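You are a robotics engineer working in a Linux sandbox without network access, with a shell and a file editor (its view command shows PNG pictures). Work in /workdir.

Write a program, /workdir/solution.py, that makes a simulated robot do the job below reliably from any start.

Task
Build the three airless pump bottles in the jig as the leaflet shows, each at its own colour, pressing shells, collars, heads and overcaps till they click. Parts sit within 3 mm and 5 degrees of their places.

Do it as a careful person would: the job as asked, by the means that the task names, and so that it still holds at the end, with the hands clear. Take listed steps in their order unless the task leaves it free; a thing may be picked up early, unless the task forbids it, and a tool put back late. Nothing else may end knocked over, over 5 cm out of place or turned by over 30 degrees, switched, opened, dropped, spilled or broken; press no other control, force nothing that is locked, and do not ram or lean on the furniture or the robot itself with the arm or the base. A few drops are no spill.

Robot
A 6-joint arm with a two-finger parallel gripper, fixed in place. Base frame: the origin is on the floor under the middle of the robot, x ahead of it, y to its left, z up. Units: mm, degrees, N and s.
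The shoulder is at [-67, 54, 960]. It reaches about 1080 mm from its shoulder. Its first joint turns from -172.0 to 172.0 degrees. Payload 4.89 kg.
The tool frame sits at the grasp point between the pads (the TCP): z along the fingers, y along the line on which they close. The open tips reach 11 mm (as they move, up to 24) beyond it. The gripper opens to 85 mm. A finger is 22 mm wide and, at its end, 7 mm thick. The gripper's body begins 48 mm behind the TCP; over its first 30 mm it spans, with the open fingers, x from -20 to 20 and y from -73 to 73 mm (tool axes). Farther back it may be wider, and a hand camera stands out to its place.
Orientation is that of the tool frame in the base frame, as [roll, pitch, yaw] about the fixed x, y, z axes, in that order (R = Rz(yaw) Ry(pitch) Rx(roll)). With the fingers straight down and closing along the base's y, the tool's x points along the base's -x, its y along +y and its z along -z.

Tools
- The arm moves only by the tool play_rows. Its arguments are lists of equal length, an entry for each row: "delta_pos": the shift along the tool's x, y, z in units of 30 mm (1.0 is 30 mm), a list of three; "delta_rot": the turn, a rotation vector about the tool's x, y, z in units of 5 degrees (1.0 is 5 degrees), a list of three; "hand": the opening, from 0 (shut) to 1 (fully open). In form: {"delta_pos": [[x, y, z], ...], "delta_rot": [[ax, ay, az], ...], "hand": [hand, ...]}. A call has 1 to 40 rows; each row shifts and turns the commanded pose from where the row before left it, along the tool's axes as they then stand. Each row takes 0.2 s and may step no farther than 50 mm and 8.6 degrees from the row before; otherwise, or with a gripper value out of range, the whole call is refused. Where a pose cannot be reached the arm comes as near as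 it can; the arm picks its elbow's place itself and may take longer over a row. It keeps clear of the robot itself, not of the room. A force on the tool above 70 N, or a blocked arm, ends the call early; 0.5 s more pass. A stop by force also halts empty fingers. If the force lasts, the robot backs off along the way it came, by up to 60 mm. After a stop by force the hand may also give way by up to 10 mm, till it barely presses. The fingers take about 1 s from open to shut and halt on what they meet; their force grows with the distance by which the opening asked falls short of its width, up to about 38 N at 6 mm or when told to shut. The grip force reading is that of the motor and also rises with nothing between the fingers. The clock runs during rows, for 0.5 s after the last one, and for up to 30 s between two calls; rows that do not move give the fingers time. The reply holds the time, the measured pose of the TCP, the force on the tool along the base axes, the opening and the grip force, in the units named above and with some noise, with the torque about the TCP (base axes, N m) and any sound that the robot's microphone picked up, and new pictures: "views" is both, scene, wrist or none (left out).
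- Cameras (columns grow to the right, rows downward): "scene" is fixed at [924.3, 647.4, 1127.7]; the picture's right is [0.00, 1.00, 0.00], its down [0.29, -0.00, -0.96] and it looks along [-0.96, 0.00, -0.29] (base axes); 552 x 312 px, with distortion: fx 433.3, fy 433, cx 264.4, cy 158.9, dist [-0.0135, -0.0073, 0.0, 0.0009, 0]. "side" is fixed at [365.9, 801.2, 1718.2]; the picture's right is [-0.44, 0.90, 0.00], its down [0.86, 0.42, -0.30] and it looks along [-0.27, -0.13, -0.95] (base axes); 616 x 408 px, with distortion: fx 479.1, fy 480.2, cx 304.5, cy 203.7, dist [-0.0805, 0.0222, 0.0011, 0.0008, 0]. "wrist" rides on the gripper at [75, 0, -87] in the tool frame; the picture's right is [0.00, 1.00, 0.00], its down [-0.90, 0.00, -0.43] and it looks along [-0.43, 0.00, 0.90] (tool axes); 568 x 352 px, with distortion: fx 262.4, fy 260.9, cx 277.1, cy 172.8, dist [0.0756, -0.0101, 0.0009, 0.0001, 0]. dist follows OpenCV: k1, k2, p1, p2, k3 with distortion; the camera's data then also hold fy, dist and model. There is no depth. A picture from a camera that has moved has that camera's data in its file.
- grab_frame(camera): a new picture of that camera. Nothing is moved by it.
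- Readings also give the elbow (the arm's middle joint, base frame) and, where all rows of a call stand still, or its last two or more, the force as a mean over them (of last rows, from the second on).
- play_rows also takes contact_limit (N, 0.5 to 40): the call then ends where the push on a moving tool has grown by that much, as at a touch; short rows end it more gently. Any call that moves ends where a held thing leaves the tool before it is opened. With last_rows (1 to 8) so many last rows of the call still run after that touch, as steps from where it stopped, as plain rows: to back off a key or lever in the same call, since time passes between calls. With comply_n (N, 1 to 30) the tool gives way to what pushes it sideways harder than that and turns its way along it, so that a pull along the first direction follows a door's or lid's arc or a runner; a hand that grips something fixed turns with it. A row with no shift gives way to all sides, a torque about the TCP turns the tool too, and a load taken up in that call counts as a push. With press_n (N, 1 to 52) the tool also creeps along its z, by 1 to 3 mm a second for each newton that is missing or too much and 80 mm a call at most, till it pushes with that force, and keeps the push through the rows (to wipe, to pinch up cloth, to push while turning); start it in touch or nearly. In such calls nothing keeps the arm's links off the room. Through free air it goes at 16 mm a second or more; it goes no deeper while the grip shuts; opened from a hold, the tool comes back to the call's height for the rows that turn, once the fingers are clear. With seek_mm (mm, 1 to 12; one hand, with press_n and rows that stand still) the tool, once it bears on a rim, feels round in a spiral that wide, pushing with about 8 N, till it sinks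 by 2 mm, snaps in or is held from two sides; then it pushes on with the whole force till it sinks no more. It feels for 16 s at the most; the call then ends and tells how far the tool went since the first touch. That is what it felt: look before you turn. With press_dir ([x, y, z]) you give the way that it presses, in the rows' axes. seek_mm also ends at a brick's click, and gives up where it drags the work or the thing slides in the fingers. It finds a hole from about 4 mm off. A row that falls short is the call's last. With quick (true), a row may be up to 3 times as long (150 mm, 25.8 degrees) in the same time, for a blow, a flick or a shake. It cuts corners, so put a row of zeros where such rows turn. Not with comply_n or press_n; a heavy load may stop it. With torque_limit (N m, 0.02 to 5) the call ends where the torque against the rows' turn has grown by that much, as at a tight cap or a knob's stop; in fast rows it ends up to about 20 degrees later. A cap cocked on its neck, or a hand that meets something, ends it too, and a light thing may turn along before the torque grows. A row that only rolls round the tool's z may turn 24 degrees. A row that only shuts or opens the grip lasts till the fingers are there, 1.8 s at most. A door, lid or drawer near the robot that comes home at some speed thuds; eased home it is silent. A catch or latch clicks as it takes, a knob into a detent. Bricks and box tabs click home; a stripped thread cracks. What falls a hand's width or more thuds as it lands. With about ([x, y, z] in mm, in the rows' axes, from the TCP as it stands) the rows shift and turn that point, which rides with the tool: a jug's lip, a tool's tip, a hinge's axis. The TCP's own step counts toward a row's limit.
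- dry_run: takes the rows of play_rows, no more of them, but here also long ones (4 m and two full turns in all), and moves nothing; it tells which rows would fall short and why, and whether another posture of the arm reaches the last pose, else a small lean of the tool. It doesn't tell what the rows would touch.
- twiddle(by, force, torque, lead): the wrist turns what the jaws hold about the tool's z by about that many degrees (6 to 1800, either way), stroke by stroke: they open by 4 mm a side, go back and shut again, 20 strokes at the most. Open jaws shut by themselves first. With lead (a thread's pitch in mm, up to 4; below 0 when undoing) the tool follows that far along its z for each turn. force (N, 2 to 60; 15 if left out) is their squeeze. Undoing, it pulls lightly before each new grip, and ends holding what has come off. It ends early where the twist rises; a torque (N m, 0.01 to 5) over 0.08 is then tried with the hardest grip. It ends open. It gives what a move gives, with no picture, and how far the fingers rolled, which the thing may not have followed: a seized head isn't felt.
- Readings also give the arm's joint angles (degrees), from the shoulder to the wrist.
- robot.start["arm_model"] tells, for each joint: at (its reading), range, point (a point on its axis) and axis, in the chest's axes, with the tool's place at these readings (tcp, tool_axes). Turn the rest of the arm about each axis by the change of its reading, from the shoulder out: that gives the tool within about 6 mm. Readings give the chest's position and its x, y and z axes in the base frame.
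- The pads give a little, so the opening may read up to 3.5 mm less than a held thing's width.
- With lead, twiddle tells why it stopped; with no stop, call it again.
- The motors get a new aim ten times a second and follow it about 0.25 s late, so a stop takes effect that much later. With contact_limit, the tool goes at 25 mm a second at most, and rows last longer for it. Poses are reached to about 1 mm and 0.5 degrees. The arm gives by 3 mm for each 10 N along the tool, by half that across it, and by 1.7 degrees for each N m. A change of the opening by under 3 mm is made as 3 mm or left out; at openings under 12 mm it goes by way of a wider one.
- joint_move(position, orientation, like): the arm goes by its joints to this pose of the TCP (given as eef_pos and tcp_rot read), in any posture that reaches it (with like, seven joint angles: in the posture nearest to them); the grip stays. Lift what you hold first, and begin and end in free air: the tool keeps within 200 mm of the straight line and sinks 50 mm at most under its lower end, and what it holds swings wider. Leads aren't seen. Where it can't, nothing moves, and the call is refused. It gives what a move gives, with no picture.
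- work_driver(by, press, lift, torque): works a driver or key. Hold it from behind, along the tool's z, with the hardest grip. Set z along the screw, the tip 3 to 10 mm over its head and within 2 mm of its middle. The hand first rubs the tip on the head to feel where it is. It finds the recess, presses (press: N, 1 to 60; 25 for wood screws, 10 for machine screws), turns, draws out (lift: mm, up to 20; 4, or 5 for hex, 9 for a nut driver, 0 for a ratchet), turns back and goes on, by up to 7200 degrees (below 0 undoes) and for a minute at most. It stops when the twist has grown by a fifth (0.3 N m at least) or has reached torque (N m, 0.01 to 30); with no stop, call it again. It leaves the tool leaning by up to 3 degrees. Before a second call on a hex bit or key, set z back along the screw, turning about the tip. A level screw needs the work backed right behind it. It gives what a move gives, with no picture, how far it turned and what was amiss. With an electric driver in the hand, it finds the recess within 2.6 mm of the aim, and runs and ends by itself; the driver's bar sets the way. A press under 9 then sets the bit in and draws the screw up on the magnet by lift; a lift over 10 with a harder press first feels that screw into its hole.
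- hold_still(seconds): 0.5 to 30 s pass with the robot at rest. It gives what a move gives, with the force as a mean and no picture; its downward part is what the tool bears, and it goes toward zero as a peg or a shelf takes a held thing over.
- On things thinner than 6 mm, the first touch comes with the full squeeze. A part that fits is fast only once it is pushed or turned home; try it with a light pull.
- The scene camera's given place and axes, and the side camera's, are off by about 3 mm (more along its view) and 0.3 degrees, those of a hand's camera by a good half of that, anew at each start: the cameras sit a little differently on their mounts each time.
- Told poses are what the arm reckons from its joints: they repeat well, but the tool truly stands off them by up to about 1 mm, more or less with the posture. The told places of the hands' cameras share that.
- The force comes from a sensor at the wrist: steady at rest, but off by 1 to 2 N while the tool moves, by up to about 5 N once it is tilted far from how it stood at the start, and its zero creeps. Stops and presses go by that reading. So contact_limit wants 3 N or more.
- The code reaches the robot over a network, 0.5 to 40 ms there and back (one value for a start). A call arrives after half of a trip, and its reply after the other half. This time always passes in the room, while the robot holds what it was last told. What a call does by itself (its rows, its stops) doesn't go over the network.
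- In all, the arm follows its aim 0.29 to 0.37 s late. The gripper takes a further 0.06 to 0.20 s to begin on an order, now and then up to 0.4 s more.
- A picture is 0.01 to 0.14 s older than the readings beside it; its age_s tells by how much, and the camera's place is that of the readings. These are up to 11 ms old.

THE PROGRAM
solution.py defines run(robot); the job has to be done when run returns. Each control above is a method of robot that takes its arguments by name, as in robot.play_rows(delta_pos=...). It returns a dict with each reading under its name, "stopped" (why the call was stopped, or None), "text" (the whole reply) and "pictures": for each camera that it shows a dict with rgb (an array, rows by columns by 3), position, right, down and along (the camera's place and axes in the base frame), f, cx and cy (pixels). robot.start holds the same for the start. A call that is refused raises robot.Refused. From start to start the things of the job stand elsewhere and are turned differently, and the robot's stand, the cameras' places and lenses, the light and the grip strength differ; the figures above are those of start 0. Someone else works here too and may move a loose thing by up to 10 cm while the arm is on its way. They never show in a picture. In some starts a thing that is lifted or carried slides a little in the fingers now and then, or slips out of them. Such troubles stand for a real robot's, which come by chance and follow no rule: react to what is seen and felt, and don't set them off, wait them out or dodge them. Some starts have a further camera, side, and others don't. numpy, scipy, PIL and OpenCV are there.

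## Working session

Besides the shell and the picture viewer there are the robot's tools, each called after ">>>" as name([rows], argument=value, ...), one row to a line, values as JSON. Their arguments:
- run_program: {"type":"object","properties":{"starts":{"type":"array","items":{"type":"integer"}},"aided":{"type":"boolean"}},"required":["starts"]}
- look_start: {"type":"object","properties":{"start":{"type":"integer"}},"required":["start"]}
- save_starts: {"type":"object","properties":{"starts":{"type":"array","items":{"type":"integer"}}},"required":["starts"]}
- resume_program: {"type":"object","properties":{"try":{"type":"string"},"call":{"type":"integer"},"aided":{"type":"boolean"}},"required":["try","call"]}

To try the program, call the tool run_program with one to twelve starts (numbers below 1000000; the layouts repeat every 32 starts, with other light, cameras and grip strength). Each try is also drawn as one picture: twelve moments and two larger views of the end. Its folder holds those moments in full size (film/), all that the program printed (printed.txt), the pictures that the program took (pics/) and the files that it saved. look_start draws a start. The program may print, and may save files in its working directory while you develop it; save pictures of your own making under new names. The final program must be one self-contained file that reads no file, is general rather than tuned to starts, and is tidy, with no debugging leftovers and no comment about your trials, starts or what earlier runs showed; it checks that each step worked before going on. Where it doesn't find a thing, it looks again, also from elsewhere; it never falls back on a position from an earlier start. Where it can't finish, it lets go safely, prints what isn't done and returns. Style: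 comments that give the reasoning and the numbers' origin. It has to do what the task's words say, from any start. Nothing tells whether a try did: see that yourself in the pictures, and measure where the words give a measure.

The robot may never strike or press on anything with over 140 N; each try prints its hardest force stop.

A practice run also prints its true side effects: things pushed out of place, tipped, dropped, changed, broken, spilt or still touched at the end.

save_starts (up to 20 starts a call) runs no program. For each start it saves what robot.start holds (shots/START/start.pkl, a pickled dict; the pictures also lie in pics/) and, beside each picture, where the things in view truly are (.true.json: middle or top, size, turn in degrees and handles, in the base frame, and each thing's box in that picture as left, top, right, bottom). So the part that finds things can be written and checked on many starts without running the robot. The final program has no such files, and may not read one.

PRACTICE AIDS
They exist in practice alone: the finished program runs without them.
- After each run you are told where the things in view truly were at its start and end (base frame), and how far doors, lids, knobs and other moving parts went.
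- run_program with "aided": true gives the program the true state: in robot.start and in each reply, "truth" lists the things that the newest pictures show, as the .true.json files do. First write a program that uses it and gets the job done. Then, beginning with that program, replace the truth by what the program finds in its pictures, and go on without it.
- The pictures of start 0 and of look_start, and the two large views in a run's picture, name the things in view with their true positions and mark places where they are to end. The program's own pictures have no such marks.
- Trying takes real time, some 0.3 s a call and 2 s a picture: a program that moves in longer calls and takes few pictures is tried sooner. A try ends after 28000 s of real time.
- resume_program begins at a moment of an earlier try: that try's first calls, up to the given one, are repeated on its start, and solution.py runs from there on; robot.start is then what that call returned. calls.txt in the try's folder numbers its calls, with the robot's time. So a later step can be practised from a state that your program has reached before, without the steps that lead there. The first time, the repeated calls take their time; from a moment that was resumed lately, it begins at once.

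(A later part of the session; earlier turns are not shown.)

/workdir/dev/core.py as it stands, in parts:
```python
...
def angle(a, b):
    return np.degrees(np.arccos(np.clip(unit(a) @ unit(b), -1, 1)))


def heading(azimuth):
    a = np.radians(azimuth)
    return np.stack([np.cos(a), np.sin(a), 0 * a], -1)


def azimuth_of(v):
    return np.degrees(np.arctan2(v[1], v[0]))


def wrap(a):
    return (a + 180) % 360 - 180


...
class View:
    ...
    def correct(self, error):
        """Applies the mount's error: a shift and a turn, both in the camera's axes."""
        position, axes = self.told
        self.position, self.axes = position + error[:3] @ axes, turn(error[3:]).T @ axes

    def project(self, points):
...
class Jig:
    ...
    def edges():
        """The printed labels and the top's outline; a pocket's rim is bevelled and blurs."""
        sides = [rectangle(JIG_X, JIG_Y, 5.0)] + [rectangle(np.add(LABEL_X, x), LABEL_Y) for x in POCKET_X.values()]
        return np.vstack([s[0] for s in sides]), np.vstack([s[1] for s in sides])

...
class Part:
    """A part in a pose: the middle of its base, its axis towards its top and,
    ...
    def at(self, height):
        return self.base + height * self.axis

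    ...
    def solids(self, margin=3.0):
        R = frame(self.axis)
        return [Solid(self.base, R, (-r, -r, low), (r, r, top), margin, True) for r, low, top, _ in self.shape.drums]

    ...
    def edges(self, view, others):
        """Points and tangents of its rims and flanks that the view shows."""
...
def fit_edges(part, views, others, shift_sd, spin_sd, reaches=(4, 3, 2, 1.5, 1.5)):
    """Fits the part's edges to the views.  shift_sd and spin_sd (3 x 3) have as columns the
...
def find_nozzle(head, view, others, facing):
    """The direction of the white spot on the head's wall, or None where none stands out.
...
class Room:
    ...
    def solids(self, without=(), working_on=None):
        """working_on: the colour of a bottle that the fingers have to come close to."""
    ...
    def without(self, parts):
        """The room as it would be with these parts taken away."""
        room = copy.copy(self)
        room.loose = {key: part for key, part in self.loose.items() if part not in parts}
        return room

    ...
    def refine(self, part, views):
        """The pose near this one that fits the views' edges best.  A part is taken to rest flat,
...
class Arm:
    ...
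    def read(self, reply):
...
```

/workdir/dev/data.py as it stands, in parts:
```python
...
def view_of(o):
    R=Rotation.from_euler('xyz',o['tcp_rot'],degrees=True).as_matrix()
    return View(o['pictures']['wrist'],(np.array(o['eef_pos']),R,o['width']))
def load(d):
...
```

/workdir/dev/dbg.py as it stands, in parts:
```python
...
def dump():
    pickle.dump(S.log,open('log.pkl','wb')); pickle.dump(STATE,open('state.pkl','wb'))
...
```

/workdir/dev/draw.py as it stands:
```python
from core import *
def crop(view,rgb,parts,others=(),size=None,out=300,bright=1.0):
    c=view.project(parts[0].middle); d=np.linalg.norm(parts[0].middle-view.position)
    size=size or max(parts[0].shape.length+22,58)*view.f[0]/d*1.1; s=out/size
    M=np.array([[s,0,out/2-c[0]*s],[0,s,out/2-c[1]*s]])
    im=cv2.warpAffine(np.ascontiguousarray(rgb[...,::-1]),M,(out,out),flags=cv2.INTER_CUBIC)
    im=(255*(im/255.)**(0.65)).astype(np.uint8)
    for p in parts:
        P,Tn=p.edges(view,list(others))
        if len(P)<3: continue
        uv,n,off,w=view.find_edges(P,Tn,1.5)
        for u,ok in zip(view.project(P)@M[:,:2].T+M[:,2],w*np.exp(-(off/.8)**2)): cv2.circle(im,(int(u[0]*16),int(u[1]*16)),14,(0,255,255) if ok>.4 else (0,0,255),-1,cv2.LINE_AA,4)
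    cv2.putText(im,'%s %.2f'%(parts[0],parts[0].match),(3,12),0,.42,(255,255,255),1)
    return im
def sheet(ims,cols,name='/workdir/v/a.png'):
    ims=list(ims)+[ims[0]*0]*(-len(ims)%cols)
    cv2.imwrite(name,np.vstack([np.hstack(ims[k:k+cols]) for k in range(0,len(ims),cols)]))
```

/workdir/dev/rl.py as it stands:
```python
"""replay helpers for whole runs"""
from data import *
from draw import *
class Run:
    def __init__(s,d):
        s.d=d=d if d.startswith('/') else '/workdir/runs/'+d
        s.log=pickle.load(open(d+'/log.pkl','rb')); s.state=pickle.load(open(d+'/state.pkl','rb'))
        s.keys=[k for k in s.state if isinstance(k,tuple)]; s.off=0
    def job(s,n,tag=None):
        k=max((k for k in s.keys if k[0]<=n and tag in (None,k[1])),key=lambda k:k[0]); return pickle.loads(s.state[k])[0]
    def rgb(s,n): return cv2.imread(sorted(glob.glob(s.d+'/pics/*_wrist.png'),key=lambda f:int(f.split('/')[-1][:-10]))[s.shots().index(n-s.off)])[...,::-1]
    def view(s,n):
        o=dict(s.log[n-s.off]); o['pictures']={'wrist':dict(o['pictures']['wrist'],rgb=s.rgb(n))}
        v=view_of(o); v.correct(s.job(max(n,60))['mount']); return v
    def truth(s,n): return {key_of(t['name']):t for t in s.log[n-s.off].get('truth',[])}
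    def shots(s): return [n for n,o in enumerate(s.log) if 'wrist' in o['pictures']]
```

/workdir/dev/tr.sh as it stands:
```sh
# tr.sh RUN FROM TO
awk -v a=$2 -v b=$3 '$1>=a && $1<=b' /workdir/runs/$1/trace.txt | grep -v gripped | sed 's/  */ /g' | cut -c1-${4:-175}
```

>>> run_program(starts=[83,85,86,87,88,90,92,94], aided=true)

```text
start 83: the program ran to its end; ended at 1345 s after 950 calls; force stops 0; side effects: none; picture: runs/021_start83/film.png
truly, at the start (base frame, mm): pink bottle foot middle [360.0, 566.0, 759.0], turned -45.0 degrees; short refill middle [679.0, 505.0, 776.0], turned 30.0 degrees; teal bottle foot middle [649.0, 648.0, 759.0], turned -32.0 degrees; medium refill middle [675.0, 576.0, 782.0], turned -165.0 degrees; purple bottle foot middle [269.0, 609.0, 759.0], turned -139.0 degrees; long refill middle [307.0, 783.0, 792.0], turned -44.0 degrees; pink outer shell middle [310.0, 872.0, 766.0], turned 102.0 degrees; pink pump collar middle [450.0, 472.0, 767.0], turned -173.0 degrees; pink pump head middle [513.0, 582.0, 756.0], turned 159.0 degrees; pink overcap middle [269.0, 734.0, 763.0], turned -12.0 degrees; teal outer shell middle [378.0, 781.0, 780.0], turned -45.0 degrees; teal pump collar middle [368.0, 662.0, 767.0], turned 70.0 degrees; teal pump head middle [443.0, 639.0, 756.0], turned -80.0 degrees; teal overcap middle [578.0, 472.0, 763.0], turned 127.0 degrees; purple outer shell middle [441.0, 842.0, 766.0], turned -2.0 degrees; purple pump collar middle [542.0, 535.0, 767.0], turned 40.0 degrees
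truly, at the end (base frame, mm): pink bottle foot middle [479.0, 727.0, 771.0], turned -33.0 degrees; short refill middle [480.0, 727.0, 810.0], turned 27.0 degrees; teal bottle foot middle [536.0, 670.0, 771.0], turned -44.0 degrees; medium refill middle [536.0, 670.0, 816.0], turned -162.0 degrees; purple bottle foot middle [593.0, 614.0, 771.0], turned -124.0 degrees; long refill middle [593.0, 614.0, 826.0], turned -88.0 degrees; pink outer shell middle [480.0, 727.0, 802.0], turned -168.0 degrees; pink pump collar middle [480.0, 727.0, 839.0], turned -162.0 degrees; pink pump head middle [480.0, 727.0, 860.0], turned -43.0 degrees; pink overcap middle [480.0, 727.0, 858.0], turned -41.0 degrees; teal outer shell middle [536.0, 670.0, 808.0], turned -85.0 degrees; teal pump collar middle [536.0, 670.0, 851.0], turned 87.0 degrees; teal pump head middle [536.0, 670.0, 872.0], turned -44.0 degrees; teal overcap middle [536.0, 670.0, 870.0], turned 142.0 degrees; purple outer shell middle [593.0, 614.0, 818.0], turned -79.0 degrees; purple pump collar middle [593.0, 614.0, 871.0], turned 12.0 degrees
149 263s something has moved near the teal shell
All three bottles are built.

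start 85: the program ran to its end; ended at 1325 s after 956 calls; force stops 0; side effects: none; picture: runs/021_start85/film.png
truly, at the start (base frame, mm): pink bottle foot middle [199.0, 865.0, 759.0], turned 63.0 degrees; short refill middle [-7.0, 806.0, 776.0], turned -148.0 degrees; teal bottle foot middle [168.0, 608.0, 759.0], turned 32.0 degrees; medium refill middle [108.0, 924.0, 782.0], turned -90.0 degrees; purple bottle foot middle [250.0, 607.0, 757.0], turned 144.0 degrees; long refill middle [-237.0, 513.0, 792.0], turned -101.0 degrees; pink outer shell middle [-154.0, 483.0, 766.0], turned 65.0 degrees; pink pump collar middle [248.0, 698.0, 767.0], turned 45.0 degrees; pink pump head middle [147.0, 676.0, 756.0], turned 104.0 degrees; pink overcap middle [33.0, 516.0, 763.0], turned -36.0 degrees; teal outer shell middle [-104.0, 590.0, 766.0], turned 110.0 degrees; teal pump collar middle [12.0, 582.0, 767.0], turned -160.0 degrees; teal pump head middle [87.0, 644.0, 756.0], turned 45.0 degrees; teal overcap middle [248.0, 805.0, 763.0], turned 45.0 degrees; purple outer shell middle [-136.0, 666.0, 766.0], turned -40.0 degrees; purple pump collar middle [161.0, 747.0, 767.0], turned 110.0 degrees
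truly, at the end (base frame, mm): pink bottle foot middle [-19.0, 692.0, 771.0], turned 111.0 degrees; short refill middle [-19.0, 692.0, 810.0], turned -163.0 degrees; teal bottle foot middle [38.0, 749.0, 771.0], turned 34.0 degrees; medium refill middle [37.0, 749.0, 816.0], turned -30.0 degrees; purple bottle foot middle [94.0, 805.0, 771.0], turned -166.0 degrees; long refill middle [94.0, 805.0, 826.0], turned -172.0 degrees; pink outer shell middle [-19.0, 692.0, 802.0], turned -15.0 degrees; pink pump collar middle [-19.0, 692.0, 839.0], turned 32.0 degrees; pink pump head middle [-19.0, 692.0, 860.0], turned 50.0 degrees; pink overcap middle [-19.0, 692.0, 858.0], turned -65.0 degrees; teal outer shell middle [38.0, 749.0, 808.0], turned -9.0 degrees; teal pump collar middle [38.0, 749.0, 851.0], turned 171.0 degrees; teal pump head middle [38.0, 749.0, 872.0], turned 45.0 degrees; teal overcap middle [38.0, 749.0, 870.0], turned 45.0 degrees; purple outer shell middle [94.0, 805.0, 818.0], turned -29.0 degrees; purple pump collar middle [94.0, 805.0, 871.0], turned -144.0 degrees
558 763s the purple collar slipped out
All three bottles are built.

start 86: the program ran to its end; ended at 1320 s after 944 calls; force stops 0; side effects: none; picture: runs/021_start86/film.png
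truly, at the start (base frame, mm): pink bottle foot middle [141.0, 590.0, 759.0], turned 45.0 degrees; short refill middle [189.0, 832.0, 776.0], turned -83.0 degrees; teal bottle foot middle [194.0, 644.0, 759.0], turned 45.0 degrees; medium refill middle [-15.0, 784.0, 782.0], turned 153.0 degrees; purple bottle foot middle [242.0, 612.0, 759.0], turned 140.0 degrees; long refill middle [-219.0, 601.0, 792.0], turned 156.0 degrees; pink outer shell middle [-210.0, 501.0, 766.0], turned 6.0 degrees; pink pump collar middle [276.0, 706.0, 767.0], turned 158.0 degrees; pink pump head middle [141.0, 698.0, 756.0], turned 45.0 degrees; pink overcap middle [-40.0, 493.0, 763.0], turned -84.0 degrees; teal outer shell middle [-82.0, 603.0, 766.0], turned 101.0 degrees; teal pump collar middle [39.0, 539.0, 767.0], turned 12.0 degrees; teal pump head middle [87.0, 644.0, 756.0], turned 45.0 degrees; teal overcap middle [237.0, 787.0, 763.0], turned -118.0 degrees; purple outer shell middle [-128.0, 644.0, 790.0], turned 45.0 degrees; purple pump collar middle [202.0, 727.0, 767.0], turned 144.0 degrees
truly, at the end (base frame, mm): pink bottle foot middle [-19.0, 692.0, 771.0], turned 44.0 degrees; short refill middle [-19.0, 692.0, 810.0], turned -39.0 degrees; teal bottle foot middle [38.0, 748.0, 771.0], turned 46.0 degrees; medium refill middle [37.0, 749.0, 816.0], turned 153.0 degrees; purple bottle foot middle [94.0, 805.0, 771.0], turned 177.0 degrees; long refill middle [95.0, 805.0, 826.0], turned 133.0 degrees; pink outer shell middle [-19.0, 692.0, 802.0], turned 46.0 degrees; pink pump collar middle [-19.0, 692.0, 839.0], turned -158.0 degrees; pink pump head middle [-19.0, 692.0, 860.0], turned 45.0 degrees; pink overcap middle [-19.0, 692.0, 858.0], turned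 -113.0 degrees; teal outer shell middle [38.0, 748.0, 808.0], turned -22.0 degrees; teal pump collar middle [38.0, 748.0, 851.0], turned 57.0 degrees; teal pump head middle [38.0, 748.0, 872.0], turned 43.0 degrees; teal overcap middle [38.0, 748.0, 870.0], turned -120.0 degrees; purple outer shell middle [94.0, 805.0, 818.0], turned -8.0 degrees; purple pump collar middle [94.0, 805.0, 871.0], turned 137.0 degrees
187 317s the teal shell is not where it was
400 614s something has moved near the purple refill
736 1042s the purple head did not stay in its place
All three bottles are built.

start 87: the program ran to its end; ended at 1370 s after 939 calls; force stops 0; side effects: none; picture: runs/021_start87/film.png
truly, at the start (base frame, mm): pink bottle foot middle [20.0, 832.0, 759.0], turned 175.0 degrees; short refill middle [199.0, 904.0, 776.0], turned -100.0 degrees; teal bottle foot middle [203.0, 668.0, 759.0], turned -116.0 degrees; medium refill middle [138.0, 952.0, 782.0], turned 164.0 degrees; purple bottle foot middle [13.0, 463.0, 759.0], turned -8.0 degrees; long refill middle [-173.0, 579.0, 792.0], turned -35.0 degrees; pink outer shell middle [-111.0, 596.0, 766.0], turned 18.0 degrees; pink pump collar middle [287.0, 717.0, 767.0], turned 13.0 degrees; pink pump head middle [173.0, 763.0, 756.0], turned 59.0 degrees; pink overcap middle [52.0, 540.0, 763.0], turned -29.0 degrees; teal outer shell middle [-33.0, 668.0, 766.0], turned 37.0 degrees; teal pump collar middle [81.0, 643.0, 767.0], turned 1.0 degrees; teal pump head middle [148.0, 693.0, 756.0], turned 143.0 degrees; teal overcap middle [283.0, 841.0, 763.0], turned 45.0 degrees; purple outer shell middle [-93.0, 680.0, 790.0], turned 45.0 degrees; purple pump collar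 middle [219.0, 793.0, 767.0], turned 98.0 degrees
truly, at the end (base frame, mm): pink bottle foot middle [16.0, 727.0, 771.0], turned 158.0 degrees; short refill middle [17.0, 727.0, 810.0], turned -41.0 degrees; teal bottle foot middle [73.0, 784.0, 771.0], turned -119.0 degrees; medium refill middle [73.0, 784.0, 816.0], turned -109.0 degrees; purple bottle foot middle [130.0, 840.0, 771.0], turned 36.0 degrees; long refill middle [130.0, 840.0, 826.0], turned -139.0 degrees; pink outer shell middle [16.0, 727.0, 802.0], turned 47.0 degrees; pink pump collar middle [16.0, 727.0, 839.0], turned 28.0 degrees; pink pump head middle [16.0, 727.0, 860.0], turned 44.0 degrees; pink overcap middle [16.0, 727.0, 858.0], turned -60.0 degrees; teal outer shell middle [73.0, 784.0, 808.0], turned -119.0 degrees; teal pump collar middle [73.0, 784.0, 851.0], turned -63.0 degrees; teal pump head middle [73.0, 784.0, 872.0], turned 46.0 degrees; teal overcap middle [73.0, 784.0, 870.0], turned 15.0 degrees; purple outer shell middle [130.0, 840.0, 818.0], turned -14.0 degrees; purple pump collar middle [130.0, 840.0, 871.0], turned 39.0 degrees
146 262s something has moved near the pink shell
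178 333s the teal shell slipped out
730 1081s the purple head slipped out
All three bottles are built.

start 88: the program ran to its end; ended at 1295 s after 919 calls; force stops 0; side effects: none; picture: runs/021_start88/film.png
truly, at the start (base frame, mm): pink bottle foot middle [297.0, 755.0, 759.0], turned 25.0 degrees; short refill middle [214.0, 933.0, 776.0], turned 129.0 degrees; teal bottle foot middle [207.0, 677.0, 759.0], turned -125.0 degrees; medium refill middle [80.0, 903.0, 782.0], turned 0.0 degrees; purple bottle foot middle [46.0, 441.0, 759.0], turned -149.0 degrees; long refill middle [-115.0, 467.0, 792.0], turned 28.0 degrees; pink outer shell middle [-155.0, 573.0, 766.0], turned 75.0 degrees; pink pump collar middle [262.0, 706.0, 767.0], turned 60.0 degrees; pink pump head middle [176.0, 733.0, 756.0], turned 45.0 degrees; pink overcap middle [35.0, 525.0, 763.0], turned 162.0 degrees; teal outer shell middle [-65.0, 640.0, 766.0], turned 139.0 degrees; teal pump collar middle [69.0, 626.0, 767.0], turned 45.0 degrees; teal pump head middle [136.0, 714.0, 756.0], turned 35.0 degrees; teal overcap middle [301.0, 855.0, 763.0], turned -49.0 degrees; purple outer shell middle [-141.0, 647.0, 766.0], turned 157.0 degrees; purple pump collar middle [214.0, 792.0, 767.0], turned -157.0 degrees
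truly, at the end (base frame, mm): pink bottle foot middle [16.0, 726.0, 771.0], turned 69.0 degrees; short refill middle [17.0, 727.0, 810.0], turned -157.0 degrees; teal bottle foot middle [73.0, 783.0, 771.0], turned -142.0 degrees; medium refill middle [73.0, 784.0, 816.0], turned 77.0 degrees; purple bottle foot middle [130.0, 840.0, 771.0], turned -102.0 degrees; long refill middle [130.0, 841.0, 826.0], turned 74.0 degrees; pink outer shell middle [16.0, 726.0, 802.0], turned -149.0 degrees; pink pump collar middle [16.0, 726.0, 839.0], turned 74.0 degrees; pink pump head middle [16.0, 726.0, 860.0], turned 47.0 degrees; pink overcap middle [16.0, 726.0, 858.0], turned -152.0 degrees; teal outer shell middle [73.0, 783.0, 808.0], turned -2.0 degrees; teal pump collar middle [73.0, 783.0, 851.0], turned 17.0 degrees; teal pump head middle [73.0, 783.0, 872.0], turned 44.0 degrees; teal overcap middle [73.0, 783.0, 870.0], turned -64.0 degrees; purple outer shell middle [130.0, 840.0, 818.0], turned -54.0 degrees; purple pump collar middle [130.0, 840.0, 871.0], turned -156.0 degrees
143 268s the pink shell is not where it was
620 893s the pink head did not stay in its place
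All three bottles are built.

start 90: the program ran to its end; ended at 1248 s after 892 calls; force stops 0; side effects: none; picture: runs/021_start90/film.png
truly, at the start (base frame, mm): pink bottle foot middle [506.0, 414.0, 759.0], turned -49.0 degrees; short refill middle [609.0, 665.0, 776.0], turned -50.0 degrees; teal bottle foot middle [593.0, 418.0, 759.0], turned 0.0 degrees; medium refill middle [676.0, 671.0, 782.0], turned -18.0 degrees; purple bottle foot middle [438.0, 382.0, 759.0], turned -168.0 degrees; long refill middle [210.0, 445.0, 792.0], turned -111.0 degrees; pink outer shell middle [208.0, 544.0, 766.0], turned 84.0 degrees; pink pump collar middle [669.0, 418.0, 767.0], turned 0.0 degrees; pink pump head middle [593.0, 520.0, 756.0], turned -36.0 degrees; pink overcap middle [365.0, 494.0, 763.0], turned 0.0 degrees; teal outer shell middle [365.0, 570.0, 780.0], turned 0.0 degrees; teal pump collar middle [433.0, 514.0, 767.0], turned 158.0 degrees; teal pump head middle [538.0, 484.0, 756.0], turned 44.0 degrees; teal overcap middle [722.0, 524.0, 763.0], turned -83.0 degrees; purple outer shell middle [351.0, 628.0, 766.0], turned 59.0 degrees; purple pump collar middle [669.0, 494.0, 767.0], turned 0.0 degrees
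truly, at the end (base frame, mm): pink bottle foot middle [476.0, 603.0, 771.0], turned -50.0 degrees; short refill middle [476.0, 603.0, 810.0], turned -139.0 degrees; teal bottle foot middle [556.0, 602.0, 771.0], turned -5.0 degrees; medium refill middle [556.0, 603.0, 816.0], turned 7.0 degrees; purple bottle foot middle [636.0, 602.0, 771.0], turned 146.0 degrees; long refill middle [636.0, 603.0, 826.0], turned 159.0 degrees; pink outer shell middle [476.0, 603.0, 802.0], turned -60.0 degrees; pink pump collar middle [476.0, 603.0, 839.0], turned 19.0 degrees; pink pump head middle [476.0, 603.0, 860.0], turned 1.0 degrees; pink overcap middle [476.0, 603.0, 858.0], turned -30.0 degrees; teal outer shell middle [556.0, 602.0, 808.0], turned -19.0 degrees; teal pump collar middle [556.0, 602.0, 851.0], turned 123.0 degrees; teal pump head middle [556.0, 602.0, 872.0], turned 2.0 degrees; teal overcap middle [556.0, 602.0, 870.0], turned -82.0 degrees; purple outer shell middle [636.0, 602.0, 818.0], turned -64.0 degrees; purple pump collar middle [636.0, 602.0, 871.0], turned 0.0 degrees
188 318s something has moved near the teal shell
459 694s the pink collar slipped out
All three bottles are built.

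start 92: the program ran to its end; ended at 1423 s after 968 calls; force stops 0; side effects: none; picture: runs/021_start92/film.png
truly, at the start (base frame, mm): pink bottle foot middle [251.0, 712.0, 759.0], turned -135.0 degrees; short refill middle [266.0, 964.0, 776.0], turned 129.0 degrees; teal bottle foot middle [305.0, 935.0, 759.0], turned 136.0 degrees; medium refill middle [180.0, 985.0, 782.0], turned 53.0 degrees; purple bottle foot middle [92.0, 522.0, 759.0], turned 66.0 degrees; long refill middle [-23.0, 665.0, 792.0], turned -13.0 degrees; pink outer shell middle [-94.0, 641.0, 766.0], turned 55.0 degrees; pink pump collar middle [354.0, 804.0, 767.0], turned 45.0 degrees; pink pump head middle [261.0, 827.0, 756.0], turned -3.0 degrees; pink overcap middle [53.0, 609.0, 763.0], turned 136.0 degrees; teal outer shell middle [51.0, 693.0, 766.0], turned -179.0 degrees; teal pump collar middle [193.0, 677.0, 767.0], turned 84.0 degrees; teal pump head middle [173.0, 747.0, 756.0], turned 107.0 degrees; teal overcap middle [354.0, 911.0, 763.0], turned 45.0 degrees; purple outer shell middle [-81.0, 717.0, 766.0], turned -20.0 degrees; purple pump collar middle [301.0, 858.0, 767.0], turned 45.0 degrees
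truly, at the end (base frame, mm): pink bottle foot middle [87.0, 798.0, 771.0], turned -134.0 degrees; short refill middle [88.0, 798.0, 810.0], turned 25.0 degrees; teal bottle foot middle [144.0, 854.0, 771.0], turned 166.0 degrees; medium refill middle [145.0, 854.0, 816.0], turned 128.0 degrees; purple bottle foot middle [201.0, 910.0, 771.0], turned -11.0 degrees; long refill middle [201.0, 911.0, 826.0], turned -73.0 degrees; pink outer shell middle [87.0, 798.0, 802.0], turned 17.0 degrees; pink pump collar middle [87.0, 798.0, 839.0], turned 46.0 degrees; pink pump head middle [87.0, 798.0, 860.0], turned 45.0 degrees; pink overcap middle [87.0, 798.0, 858.0], turned -180.0 degrees; teal outer shell middle [144.0, 854.0, 808.0], turned -6.0 degrees; teal pump collar middle [144.0, 854.0, 851.0], turned 39.0 degrees; teal pump head middle [144.0, 854.0, 872.0], turned 46.0 degrees; teal overcap middle [144.0, 854.0, 870.0], turned 105.0 degrees; purple outer shell middle [201.0, 910.0, 818.0], turned -120.0 degrees; purple pump collar middle [201.0, 910.0, 871.0], turned 75.0 degrees
150 275s the teal shell is not where it was
211 394s something has moved near the purple shell
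275 507s the purple shell is not where it was
339 618s something has moved near the pink refill
All three bottles are built.

start 94: the program ran to its end; ended at 1208 s after 879 calls; force stops 0; side effects: none; picture: runs/021_start94/film.png
truly, at the start (base frame, mm): pink bottle foot middle [176.0, 626.0, 759.0], turned 45.0 degrees; short refill middle [230.0, 895.0, 776.0], turned 45.0 degrees; teal bottle foot middle [247.0, 672.0, 759.0], turned 24.0 degrees; medium refill middle [187.0, 957.0, 782.0], turned -97.0 degrees; purple bottle foot middle [229.0, 611.0, 759.0], turned 135.0 degrees; long refill middle [-80.0, 477.0, 792.0], turned -143.0 degrees; pink outer shell middle [-133.0, 527.0, 766.0], turned -149.0 degrees; pink pump collar middle [303.0, 726.0, 767.0], turned 65.0 degrees; pink pump head middle [177.0, 746.0, 756.0], turned -143.0 degrees; pink overcap middle [13.0, 530.0, 763.0], turned 125.0 degrees; teal outer shell middle [-85.0, 611.0, 766.0], turned 144.0 degrees; teal pump collar middle [97.0, 598.0, 767.0], turned -38.0 degrees; teal pump head middle [85.0, 678.0, 756.0], turned 44.0 degrees; teal overcap middle [322.0, 844.0, 763.0], turned 57.0 degrees; purple outer shell middle [-93.0, 680.0, 790.0], turned 45.0 degrees; purple pump collar middle [204.0, 791.0, 767.0], turned -16.0 degrees
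truly, at the end (base frame, mm): pink bottle foot middle [16.0, 727.0, 771.0], turned 45.0 degrees; short refill middle [16.0, 727.0, 810.0], turned 90.0 degrees; teal bottle foot middle [73.0, 784.0, 771.0], turned 29.0 degrees; medium refill middle [72.0, 784.0, 816.0], turned -19.0 degrees; purple bottle foot middle [129.0, 840.0, 771.0], turned -178.0 degrees; long refill middle [130.0, 841.0, 826.0], turned 112.0 degrees; pink outer shell middle [16.0, 727.0, 802.0], turned -46.0 degrees; pink pump collar middle [16.0, 727.0, 839.0], turned 74.0 degrees; pink pump head middle [16.0, 727.0, 860.0], turned 45.0 degrees; pink overcap middle [16.0, 727.0, 858.0], turned 110.0 degrees; teal outer shell middle [73.0, 784.0, 808.0], turned -39.0 degrees; teal pump collar middle [73.0, 784.0, 851.0], turned -64.0 degrees; teal pump head middle [73.0, 784.0, 872.0], turned 48.0 degrees; teal overcap middle [73.0, 784.0, 870.0], turned 58.0 degrees; purple outer shell middle [129.0, 840.0, 818.0], turned -6.0 degrees; purple pump collar middle [129.0, 840.0, 871.0], turned 2.0 degrees
149 261s something has moved near the pink shell
All three bottles are built.
```

```bash
cd /workdir; for s in 83 85 86 87 88 90 92 94; do echo "-- $s"; grep "head" runs/021_start$s/trace.txt | grep -v "==\|press" | sed 's/  */ /g' | grep "noz\|TROUBLE" | awk '{printf "%s %s %s | ", $1,$4,$7; for(i=1;i<=NF;i++) if($i=="dnoz"||$i=="noz"||$i=="tilt") printf "%s %s ",$i,$(i+1); print ""}' | awk '$0 ~ /noz -?[0-9]\.[0-9] *$/' ; done
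```

```text
-- 83
673 pink 0.46 | tilt 0 dnoz -1.6 noz 2.4 
675 pink 0.50 | tilt 1 dnoz -1.9 noz 2.1 
716 teal 0.63 | tilt 0 dnoz -0.4 noz -2.4 
731 teal 0.71 | tilt 0 dnoz -1.6 noz -3.6 
733 teal 0.60 | tilt 1 dnoz -1.7 noz -3.7 
791 purple 0.74 | tilt 0 noz -0.5 
805 pink 0.64 | tilt 0 dnoz -0.8 noz 1.2 
818 teal 0.66 | tilt 0 dnoz -0.6 noz 0.4 
-- 85
701 pink 0.42 | tilt 0 dnoz -0.3 noz 2.7 
716 pink 0.50 | tilt 0 dnoz -1.5 noz 1.5 
718 teal 0.60 | tilt 0 dnoz -0.7 noz -0.7 
720 teal 0.57 | tilt 0 dnoz -0.1 noz -0.2 
745 teal 0.64 | tilt 0 dnoz -0.0 noz -0.0 
759 teal 0.68 | tilt 0 dnoz -0.6 noz -0.6 
789 purple 0.63 | tilt 0 noz -2.6 
804 purple 0.66 | tilt 0 noz -3.6 
806 purple 0.67 | tilt 0 noz -3.8 
831 purple 0.67 | tilt 0 noz 0.0 
-- 86
608 pink 0.58 | tilt 0 dnoz 0.2 noz 0.2 
610 pink 0.57 | tilt 0 dnoz 0.2 noz 0.2 
636 pink 0.48 | tilt 0 dnoz -0.1 noz -0.1 
650 pink 0.48 | tilt 0 dnoz -0.6 noz -0.6 
652 teal 0.52 | tilt 0 dnoz 0.2 noz 0.2 
654 teal 0.53 | tilt 0 dnoz 0.3 noz 0.3 
680 teal 0.64 | tilt 0 dnoz -0.2 noz -3.2 
695 teal 0.68 | tilt 0 dnoz 0.7 noz -2.3 
697 teal 0.65 | tilt 0 dnoz 0.7 noz -2.3 
736 purple 0.63 | tilt 0 noz 6.8 
771 teal 0.68 | tilt 0 dnoz 0.7 noz -0.4 
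788 purple 0.65 | tilt 0 noz 8.2 
790 purple 0.62 | tilt 1 noz 8.8 
815 purple 0.65 | tilt 0 noz 0.6 
-- 87
660 pink 0.45 | tilt 0 dnoz -0.7 noz -1.7 
686 teal 0.53 | tilt 0 dnoz -1.1 noz 3.0 
704 teal 0.65 | tilt 0 dnoz -0.2 noz 2.8 
706 teal 0.64 | tilt 0 dnoz -0.5 noz 2.5 
719 purple 0.54 | tilt 0 noz 0.4 
721 purple 0.50 | tilt 0 noz 0.0 
766 teal 0.68 | tilt 0 dnoz -0.2 noz 0.8 
806 purple 0.45 | tilt 0 noz 1.0 
-- 88
594 pink 0.58 | tilt 0 dnoz -0.7 noz -0.7 
596 pink 0.57 | tilt 0 dnoz -0.5 noz -0.5 
620 pink 0.48 | tilt 0 dnoz 0.9 noz 3.9 
642 teal 0.55 | tilt 0 dnoz 1.3 noz -8.7 
644 teal 0.55 | tilt 0 dnoz 1.7 noz -8.3 
667 teal 0.57 | tilt 0 dnoz -0.3 noz -2.3 
678 teal 0.58 | tilt 0 dnoz -0.0 noz -2.0 
680 teal 0.57 | tilt 1 dnoz -0.2 noz -2.2 
693 purple 0.56 | tilt 0 noz 0.3 
695 purple 0.51 | tilt 0 noz 0.3 
721 purple 0.57 | tilt 0 noz 0.1 
734 purple 0.65 | tilt 0 noz -0.1 
750 pink 0.64 | tilt 0 dnoz -0.7 noz 2.3 
752 pink 0.58 | tilt 1 dnoz -0.5 noz 2.5 
775 teal 0.66 | tilt 0 dnoz 0.4 noz -0.6 
789 pink 0.64 | tilt 0 dnoz -0.5 noz 1.5 
-- 90
640 pink 0.48 | tilt 0 dnoz 1.0 noz 2.0 
657 pink 0.66 | tilt 0 dnoz -0.2 noz 0.8 
685 teal 0.56 | tilt 0 dnoz -1.8 noz 5.3 
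700 teal 0.65 | tilt 0 dnoz -1.2 noz 5.8 
702 teal 0.61 | tilt 0 dnoz -0.9 noz 6.2 
715 purple 0.58 | tilt 0 noz 1.0 
717 purple 0.58 | tilt 0 noz 0.3 
737 purple 0.65 | tilt 0 noz -1.4 
752 purple 0.64 | tilt 0 noz -0.7 
767 teal 0.61 | tilt 0 dnoz -0.1 noz 1.0 
-- 92
695 pink 0.34 | tilt 0 dnoz -2.7 noz -3.7 
697 pink 0.55 | tilt 0 dnoz 1.5 noz 0.4 
749 teal 0.42 | tilt 0 dnoz -1.6 noz -0.6 
751 purple 0.71 | tilt 0 noz -0.2 
753 purple 0.63 | tilt 0 noz -0.3 
796 purple 0.47 | tilt 0 noz 0.8 
810 pink 0.52 | tilt 0 dnoz 1.0 noz 3.0 
812 pink 0.53 | tilt 1 dnoz 0.8 noz 2.8 
837 pink 0.70 | tilt 0 dnoz -0.2 noz -0.2 
-- 94
609 pink 0.37 | tilt 0 dnoz -1.8 noz -1.8 
611 teal 0.57 | tilt 0 dnoz 0.2 noz -0.8 
613 teal 0.49 | tilt 0 dnoz 0.4 noz -0.6 
654 teal 0.42 | tilt 0 dnoz -1.3 noz -2.3 
656 teal 0.56 | tilt 0 dnoz 0.6 noz -0.4 
696 purple 0.53 | tilt 0 noz -2.9 
710 purple 0.64 | tilt 0 noz -2.0 
712 purple 0.64 | tilt 0 noz -2.1 
738 teal 0.65 | tilt 0 dnoz 0.3 noz 1.3 
754 purple 0.63 | tilt 0 noz -0.4 
```

```bash
cd /workdir; bash dev/tr.sh 021_start86 700 790 170; echo; bash dev/tr.sh 021_start88 590 670 170
```

```text
 706 1002.1 == advance head ['purple', 'teal']
 708 1007.7 confirm purple head m 0.46 moved [-0.5 0.4 -0.3] tilt 0 stray 0 noz 57.4
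 708 1007.7 grip lean 0 cost 0.0/0.1 open 40 [ 0. 0. 29.1]
 710 1012.3 confirm purple head m 0.53 moved [ 0. 0. -0.] tilt 0 stray 0 noz 57.4
 720 1026.1 held shift [ 0.4 -0. -0.1] turn 0.1 m 0.69 
 720 1026.1 bottle shift [-0.1 0.3 0. ] off pocket [0.4 0.8 0. ] m 0.62
 731 1036.5 push 9.7:0 6.4:0 4.4:3 4.2:8 4.0:14 3.9:18 [-0.1 -0.5]
 736 1041.9 confirm purple head m 0.63 moved [-0.1 -0.9 -0. ] tilt 0 stray 0 noz 6.8
 736 1041.9 TROUBLE the purple head did not stay in its place
 757 1077.9 survey 18 []
 757 1077.9 == advance head ['teal', 'purple']
 759 1086.2 confirm teal head m 0.70 moved [ 0.4 -0.7 0.3] tilt 1 stray 0 err [ 0.6 -0.6 -0.1] dtilt 0.6 
 759 1086.2 press teal head
 767 1094.9 push 7.9:-0 4.8:2 4.6:8 4.4:13 4.5:17 [-0.3 -0.3]
 771 1100.3 confirm teal head m 0.68 moved [-0.3 0.5 0.5] tilt 0 stray 0 err [ 0.3 -0.2 0.2] dtilt 0.3 dnoz 0.7 noz -0.4
 771 1100.3 == advance head ['purple']
 773 1104.9 confirm purple head m 0.80 moved [ 0.1 -0.6 0.3] tilt 0 stray 0 noz -164.4
 773 1104.9 press purple head
 783 1115.3 ! heard: snap 
 784 1116.1 push 9.0:0 6.1:2 5.7:9 5.6:13 5.5:16 4.1:20* 4.0:25 [-0.7 -0.9]
 788 1121.6 confirm purple head m 0.65 moved [-0.1 0. 0.4] tilt 0 stray 0 noz 8.2
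 788 1121.6 grip lean 0 cost 0.0/0.0 open 40 [ 0. 0. 22.1]
 790 1125.3 confirm purple head m 0.62 moved [-0.1 -0.1 0.2] tilt 1 stray 0 noz 8.8

 590 852.1 push 10.1:-0 6.4:-0 6.1:6 6.1:11 5.9:15 5.8:20 5.6:23 4.6:26* 4.6:33 [-0.9 -2.8]
 592 854.2 == advance head ['pink', 'teal', 'purple']
 594 859.5 confirm pink head m 0.58 moved [ 0.1 -0.2 -0. ] tilt 0 stray 0 err [ 0.9 -0.2 -1.2] dtilt 0.0 dnoz -0.7 noz -0.7
 594 859.5 grip lean 0 cost 0.1/0.0 open 40 [ 0. 0. 29.1]
 596 864.8 confirm pink head m 0.57 moved [-0. -0. 0.2] tilt 0 stray 0 err [ 0.9 -0.2 -1. ] dtilt 0.1 dnoz -0.5 noz -0.5
 605 877.4 held shift [0.5 0. 0. ] turn 0.0 m 0.62 err [ 1.3 -0.6 -1. ] dtilt 0.2 dnoz -1.0
 605 877.4 bottle shift [0.3 0.8 0. ] off pocket [0.1 0.7 0. ] m 0.62
 615 887.0 push 10.0:-0 5.8:-0 4.3:5 3.9:11 3.8:15 [-0.1 -1.1]
 620 892.6 confirm pink head m 0.48 moved [0.8 0.5 0.2] tilt 0 stray 0 err [ 1.7 -0.6 1. ] dtilt 0.4 dnoz 0.9 noz 3.9
 620 892.6 TROUBLE the pink head did not stay in its place
 640 929.6 survey 18 []
 640 929.6 == advance head ['teal', 'purple', 'pink']
 642 939.3 confirm teal head m 0.55 moved [-0.2 0.4 -0.2] tilt 0 stray 0 err [ 0.2 0.2 -1.3] dtilt 0.0 dnoz 1.3 noz -8.7
 642 939.3 grip lean 0 cost 0.0/0.0 open 40 [ 0. 0. 29.1]
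 644 943.7 confirm teal head m 0.55 moved [ 0. -0.2 -0. ] tilt 0 stray 0 err [ 0.2 0. -1.4] dtilt 0.0 dnoz 1.7 noz -8.3
 651 954.7 held shift [0.6 0. 0. ] turn 0.1 m 0.61 err [ 1.1 -0.5 -1.3] dtilt 0.1 dnoz 1.9
 651 954.7 bottle shift [0.5 0.6 0. ] off pocket [0.8 0.3 0. ] m 0.60
 661 964.4 ! heard: snap 
 662 965.3 push 8.9:-0 5.9:-0 3.8:4 3.5:11 2.7:14* 2.6:19 [-0.6 -1.3]
 667 971.0 confirm teal head m 0.57 moved [ 0.3 -0. 0.2] tilt 0 stray 0 err [ 1.4 0.3 -1.4] dtilt 0.3 dnoz -0.3 noz -2.3
 667 971.0 press teal head
```

```bash
cd /workdir/dev; cat > t_n.py <<'E'
from rl import *
import re
for d in sorted(glob.glob('/workdir/runs/01[689]_*')+glob.glob('/workdir/runs/021_*')):
    try: r=Run(d)
    except Exception as e: continue
    tr=open(d+'/trace.txt').read().split('\n')
    yaw=r.job(10**6)['room'].jig.yaw
    n0=[int(l.split()[0]) for l in tr if '== advance overcap' in l]
    if not n0: continue
    out=[]
    for c in COLOURS:
        seq=[]
        for n in r.shots():
            if n>=n0[0]-30:
                T=r.truth(n)
                if ('head',c) in T and T['head',c]['centre'][2]>850:
                    v=round(wrap(T['head',c]['yaw']-yaw))
                    if not seq or seq[-1][1]!=v: seq.append((n,v))
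        foot=[]
        for n in r.shots():
            if n>=n0[0]:
                T=r.truth(n)
                if ('foot',c) in T:
                    v=round(T['foot',c]['yaw'])
                    if not foot or foot[-1]!=v: foot.append(v)
        out.append('%s %s foot%+d'%(c[:2],' '.join('%d:%d'%s for s in seq),wrap(foot[-1]-foot[0]) if foot else 99))
    print(d[-11:],n0[0],' | '.join(out))
E
python3 t_n.py; bash tr.sh 021_start85 832 900 170
```

```text
016_start31 1171 pi 1142:2 1197:1 1210:2 foot+0 | te 1142:0 1158:-1 1234:0 foot+0 | pu  foot+0
016_start36 755 pi 725:-1 foot+0 | te 725:-1 foot+0 | pu  foot+0
016_start43 724 pi 709:1 769:0 foot+0 | te 709:-1 foot+1 | pu  foot-1
016_start48 779 pi 750:1 foot+0 | te 750:0 foot+0 | pu  foot+0
016_start52 834 pi 818:0 foot+0 | te 818:0 898:1 foot+0 | pu  foot+0
016_start57 796 pi 770:0 foot+0 | te 770:-1 foot+0 | pu  foot+0
016_start59 781 pi 764:-1 foot+0 | te 764:0 foot+0 | pu  foot+1
016_start61 1014 pi 984:1 foot+0 | te 984:0 foot+0 | pu  foot+0
018_start65 853 pi 823:-12 838:1 foot+0 | te 823:1 foot+0 | pu  foot+0
018_start66 758 pi 732:2 foot+0 | te 732:1 foot+0 | pu  foot+0
018_start67 815 pi 800:3 860:2 foot+0 | te 800:0 foot+0 | pu  foot+0
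018_start69 791 pi 765:-2 821:-3 foot-1 | te 765:0 foot+0 | pu  foot+0
018_start70 841 pi  foot+0 | te 823:1 foot+1 | pu  foot+0
018_start71 887 pi 860:0 foot-1 | te 860:1 951:0 foot+0 | pu  foot+0
018_start72 898 pi 868:1 foot+0 | te 868:2 foot-1 | pu  foot+0
018_start73 891 pi 863:0 920:-1 foot+0 | te 863:0 976:1 foot+1 | pu  foot+0
019_start70 949 pi 919:1 978:2 foot+1 | te 919:-4 934:1 foot+0 | pu  foot+0
019_start74 714 pi 700:2 foot+0 | te 700:0 foot+0 | pu  foot+0
019_start76 732 pi 717:-1 foot-1 | te 717:0 foot+0 | pu  foot+0
019_start77 709 pi 679:0 735:1 foot+0 | te 679:1 foot+0 | pu  foot+0
019_start78 775 pi 748:1 foot+0 | te 748:0 foot+1 | pu  foot+0
019_start79 833 pi 804:-2 879:-3 foot-1 | te 804:0 foot-1 | pu  foot+0
019_start81 794 pi 777:0 foot+0 | te 777:-1 foot+0 | pu  foot+0
019_start82 732 pi 704:1 foot+0 | te 704:-1 foot-1 | pu  foot+0
021_start83 818 pi 791:2 foot+0 | te 791:1 foot+0 | pu  foot+0
021_start85 831 pi 804:3 859:5 foot+1 | te 804:0 foot+1 | pu  foot+0
021_start86 815 pi 788:0 foot+0 | te 788:-1 883:-2 foot-1 | pu  foot+0
021_start87 806 pi 777:-1 foot+0 | te 777:1 foot+0 | pu  foot+0
021_start88 789 pi 762:2 foot+0 | te 762:-1 foot+0 | pu  foot+0
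021_start90 767 pi 737:1 foot+0 | te 737:1 837:2 foot+1 | pu  foot+0
021_start92 837 pi 810:2 825:0 foot+0 | te 810:1 foot+0 | pu  foot+0
021_start94 754 pi 725:0 foot+0 | te 725:1 825:3 foot+2 | pu  foot+0
 833 1176.3 confirm pink overcap m 0.79 moved [-0. -0.1 -0.1] tilt 0 stray 0 err [-0.7 -0.8 0.2] dtilt 0.1 
 833 1176.3 grip lean 0 cost 0.0/0.1 open 52 [ 0. 0. 31.1]
 835 1181.1 confirm pink overcap m 0.78 moved [0.2 0.1 0.2] tilt 0 stray 0 err [-0.6 -0.7 0.4] dtilt 0.3 
 843 1192.9 held shift [0.2 0.4 0.5] turn 0.3 m 0.59 err [ 0.2 -1.3 -0.2] dtilt 0.5
 843 1192.9 bottle shift [-0.2 0.1 0. ] off pocket [0.4 0.9 0. ] m 0.62
 853 1202.1 ! heard: snap 
 854 1203.0 push 9.1:-0 5.5:-0 3.8:6 3.4:11 2.9:15* 2.4:20 [-0.6 -2.8]
 859 1208.5 confirm pink overcap m 0.74 moved [ 0.1 -1.5 -0.1] tilt 1 stray 0 err [ 0.1 -1.5 0.6] dtilt 0.5 
 859 1208.5 press pink overcap
 870 1218.5 push 8.1:1 5.0:2 4.7:8 4.4:14 4.3:18 [ 0.1 -1.2]
 872 1220.5 == advance overcap ['teal', 'purple']
 874 1225.9 confirm teal overcap m 0.64 moved [ 0.4 -0.4 0.7] tilt 0 stray 0 err [ 0.1 -1.4 0.2] dtilt 0.2 
 874 1225.9 grip lean 0 cost 0.0/0.0 open 52 [ 0. 0. 31.1]
 876 1230.4 confirm teal overcap m 0.61 moved [-0. 0.1 0.2] tilt 0 stray 0 err [ 0.1 -1.3 0.3] dtilt 0.3 
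 885 1244.0 held shift [0.1 0.5 0. ] turn 0.4 m 0.65 err [-0. -0.9 -0.2] dtilt 0.3
 885 1244.0 bottle shift [-0.4 0.4 0. ] off pocket [0.4 1.6 0. ] m 0.57
 895 1253.4 push 9.6:-0 7.8:4 4.3:3 4.0:12 3.9:15 [ 1.1 -1.1]
```

```bash
cd /workdir/dev; cat > t_n2.py <<'E'
from rl import *
data=[]
for d in sorted(glob.glob('/workdir/runs/01[689]_*')+glob.glob('/workdir/runs/021_*')):
    try: r=Run(d)
    except Exception as e: continue
    tr=open(d+'/trace.txt').read().split('\n')
    for l in tr:
        if 'confirm' in l and 'head' in l and 'dnoz' in l:
            n=int(l.split()[0]); c=l.split()[3]; key=('head',c)
            if (n,'confirm') not in r.state: continue
            t=r.truth(n)[key]
            if t['centre'][2]<850: continue
            o=r.log[n]; pos=np.array(o['pictures']['wrist']['position']); j=r.job(n,'confirm'); room=j['room']
            dist=np.linalg.norm(pos-room.loose[key].top)
            if abs(dist-160)<4 or abs(dist-220)<4:
                oo=dict(o); oo['pictures']={'wrist':dict(o['pictures']['wrist'],rgb=r.rgb(n))}
                data.append((d[-11:],n,key,oo,j['mount'],room,t))
pickle.dump(data,open('noz.pkl','wb')); print(len(data))
E
python3 t_n2.py; cat > t_n3.py <<'E'
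from rl import *
data=pickle.load(open('noz.pkl','rb'))
E_=[]; tiles=[]
for d,n,key,o,mount,room,t in data:
    v=view_of(o); v.correct(mount); room.handled=set()
    h=room.refine(room.loose[key],[v]); others=room.solids([key])[1:]
    nz=find_nozzle(h,v,others,50)
    e=wrap(azimuth_of(nz)-t['yaw']+90) if nz is not None else np.nan
    side=wrap(azimuth_of(v.position-h.base)-t['yaw']+90)
    inc=angle(v.position-h.top,UP)
    # whole bottle
    b=Part('built head',key[1],h.base-h.shape.seat*UP,UP)
    o2=room.without([room.loose[key]]).solids([room.bottles[key[1]].key])[1:]
    f=fit_edges(b,[v],o2,np.diag([2,2,1.]),np.eye(3)*.3,(3,2,1.5,1.5))
    h2=Part(*key,f.at(h.shape.seat),f.axis); n2=find_nozzle(h2,v,others,50)
    e2=wrap(azimuth_of(n2)-t['yaw']+90) if n2 is not None else np.nan
    E_.append((e,e2,side,inc,h.match,key[1]=='pink'))
    if abs(e)>1.05: print(d,n,key[1],'e %.1f e2 %.1f side %.0f inc %.0f m %.2f'%(e,e2,side,inc,h.match))
E_=np.array(E_); print(len(E_),np.nanmean(E_[:,:2],0).round(2).tolist(),np.nanstd(E_[:,:2],0).round(2).tolist(),np.nanmax(np.abs(E_[:,:2]),0))
print(np.corrcoef(E_[:,0],E_[:,2])[0,1],np.percentile(E_[:,2],[0,10,50,90,100]),np.percentile(E_[:,3],[0,10,50,90,100]))
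for k in (0,1): print(k,E_[E_[:,5]==k,:2].mean(0).round(2).tolist(),E_[E_[:,5]==k,:2].std(0).round(2).tolist())
E
python3 t_n3.py
```

```text
95
016_start36 644 pink e -1.4 e2 0.1 side 1 inc 20 m 0.32
016_start48 691 teal e 1.1 e2 1.1 side 26 inc 29 m 0.61
016_start57 796 pink e -1.3 e2 -1.4 side -1 inc 40 m 0.59
016_start59 602 pink e 1.4 e2 1.4 side 6 inc 30 m 0.54
018_start65 823 pink e -2.0 e2 -1.3 side 12 inc 30 m 0.47
018_start65 853 pink e -1.2 e2 -1.3 side -1 inc 30 m 0.45
018_start67 815 pink e -2.1 e2 -1.9 side -3 inc 30 m 0.55
018_start70 771 teal e -1.3 e2 -1.5 side 5 inc 30 m 0.67
018_start72 746 pink e -1.5 e2 -1.4 side -3 inc 30 m 0.61
018_start72 792 teal e -1.6 e2 -1.6 side 3 inc 30 m 0.74
019_start74 625 pink e -2.6 e2 -0.8 side -4 inc 21 m 0.42
019_start74 669 teal e -1.9 e2 -0.4 side -1 inc 21 m 0.44
019_start78 760 teal e -2.0 e2 -2.1 side -1 inc 31 m 0.70
019_start82 620 pink e -2.4 e2 -0.4 side -1 inc 21 m 0.44
021_start83 673 pink e -1.6 e2 -1.7 side -4 inc 30 m 0.46
021_start83 731 teal e -1.6 e2 -1.6 side 1 inc 30 m 0.71
021_start85 716 pink e -1.5 e2 -1.1 side -4 inc 30 m 0.50
021_start90 700 teal e -1.2 e2 -1.5 side -7 inc 29 m 0.65
021_start92 695 pink e -2.7 e2 0.0 side -1 inc 20 m 0.34
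021_start92 749 teal e -1.6 e2 -0.5 side -4 inc 20 m 0.42
021_start94 609 pink e -1.8 e2 0.4 side -1 inc 21 m 0.37
021_start94 654 teal e -1.3 e2 0.0 side 1 inc 21 m 0.42
95 [-0.39, -0.3] [0.87, 0.69] [2.7 2.1]
0.2405403346763432 [-7.5 -3.3 -0.4  3.8 25.8] [19.3 20.6 30.1 40.1 40.6]
0 [-0.19, -0.24] [0.74, 0.68]
1 [-0.66, -0.37] [0.96, 0.69]
```

```bash
cd /workdir/dev; cat draw.py; cat > t_n4.py <<'E'
from rl import *
data=pickle.load(open('noz.pkl','rb'))
want=[('018_start67',815),('019_start78',760),('021_start83',731),('021_start85',716),('018_start72',792),('016_start59',602),('021_start92',695),('021_start86',771)]
tiles=[]
for d,n,key,o,mount,room,t in data:
    if (d,n) not in want: continue
    v=view_of(o); v.correct(mount)
    h=room.refine(room.loose[key],[v]); others=room.solids([key])[1:]
    nz=find_nozzle(h,v,others,50); c=v.project(h.middle); x0,y0=int(c[0])-30,int(c[1])-30; S=6
    im=cv2.resize(o['pictures']['wrist']['rgb'][y0:y0+60,x0:x0+60][...,::-1],None,fx=S,fy=S,interpolation=cv2.INTER_CUBIC)
    def dot(p,col,r=1):
        u=(v.project(p)-[x0,y0]+.5)*S; cv2.circle(im,(int(u[0]),int(u[1])),r,col,-1)
    for p in h.edges(v,others)[0]: dot(p,(0,255,0))
    dot(h.at(13.2)+13.3*nz,(0,0,255),2); dot(h.at(13.2)+13.3*heading(t['yaw']-90),(255,0,0),2)
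    cv2.putText(im,'%s %d e%.1f'%(d[-2:],n,wrap(azimuth_of(nz)-t['yaw']+90)),(4,16),0,.5,(0,255,255))
    tiles.append(im)
cv2.imwrite('/workdir/v/a.png',np.vstack([np.hstack(tiles[:4]),np.hstack(tiles[4:8])]))
E
python3 t_n4.py
```

```text
from core import *
def crop(view,rgb,parts,others=(),size=None,out=300,bright=1.0):
    c=view.project(parts[0].middle); d=np.linalg.norm(parts[0].middle-view.position)
    size=size or max(parts[0].shape.length+22,58)*view.f[0]/d*1.1; s=out/size
    M=np.array([[s,0,out/2-c[0]*s],[0,s,out/2-c[1]*s]])
    im=cv2.warpAffine(np.ascontiguousarray(rgb[...,::-1]),M,(out,out),flags=cv2.INTER_CUBIC)
    im=(255*(im/255.)**(0.65)).astype(np.uint8)
    for p in parts:
        P,Tn=p.edges(view,list(others))
        if len(P)<3: continue
        uv,n,off,w=view.find_edges(P,Tn,1.5)
        for u,ok in zip(view.project(P)@M[:,:2].T+M[:,2],w*np.exp(-(off/.8)**2)): cv2.circle(im,(int(u[0]*16),int(u[1]*16)),14,(0,255,255) if ok>.4 else (0,0,255),-1,cv2.LINE_AA,4)
    cv2.putText(im,'%s %.2f'%(parts[0],parts[0].match),(3,12),0,.42,(255,255,255),1)
    return im
def sheet(ims,cols,name='/workdir/v/a.png'):
    ims=list(ims)+[ims[0]*0]*(-len(ims)%cols)
    cv2.imwrite(name,np.vstack([np.hstack(ims[k:k+cols]) for k in range(0,len(ims),cols)]))
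```

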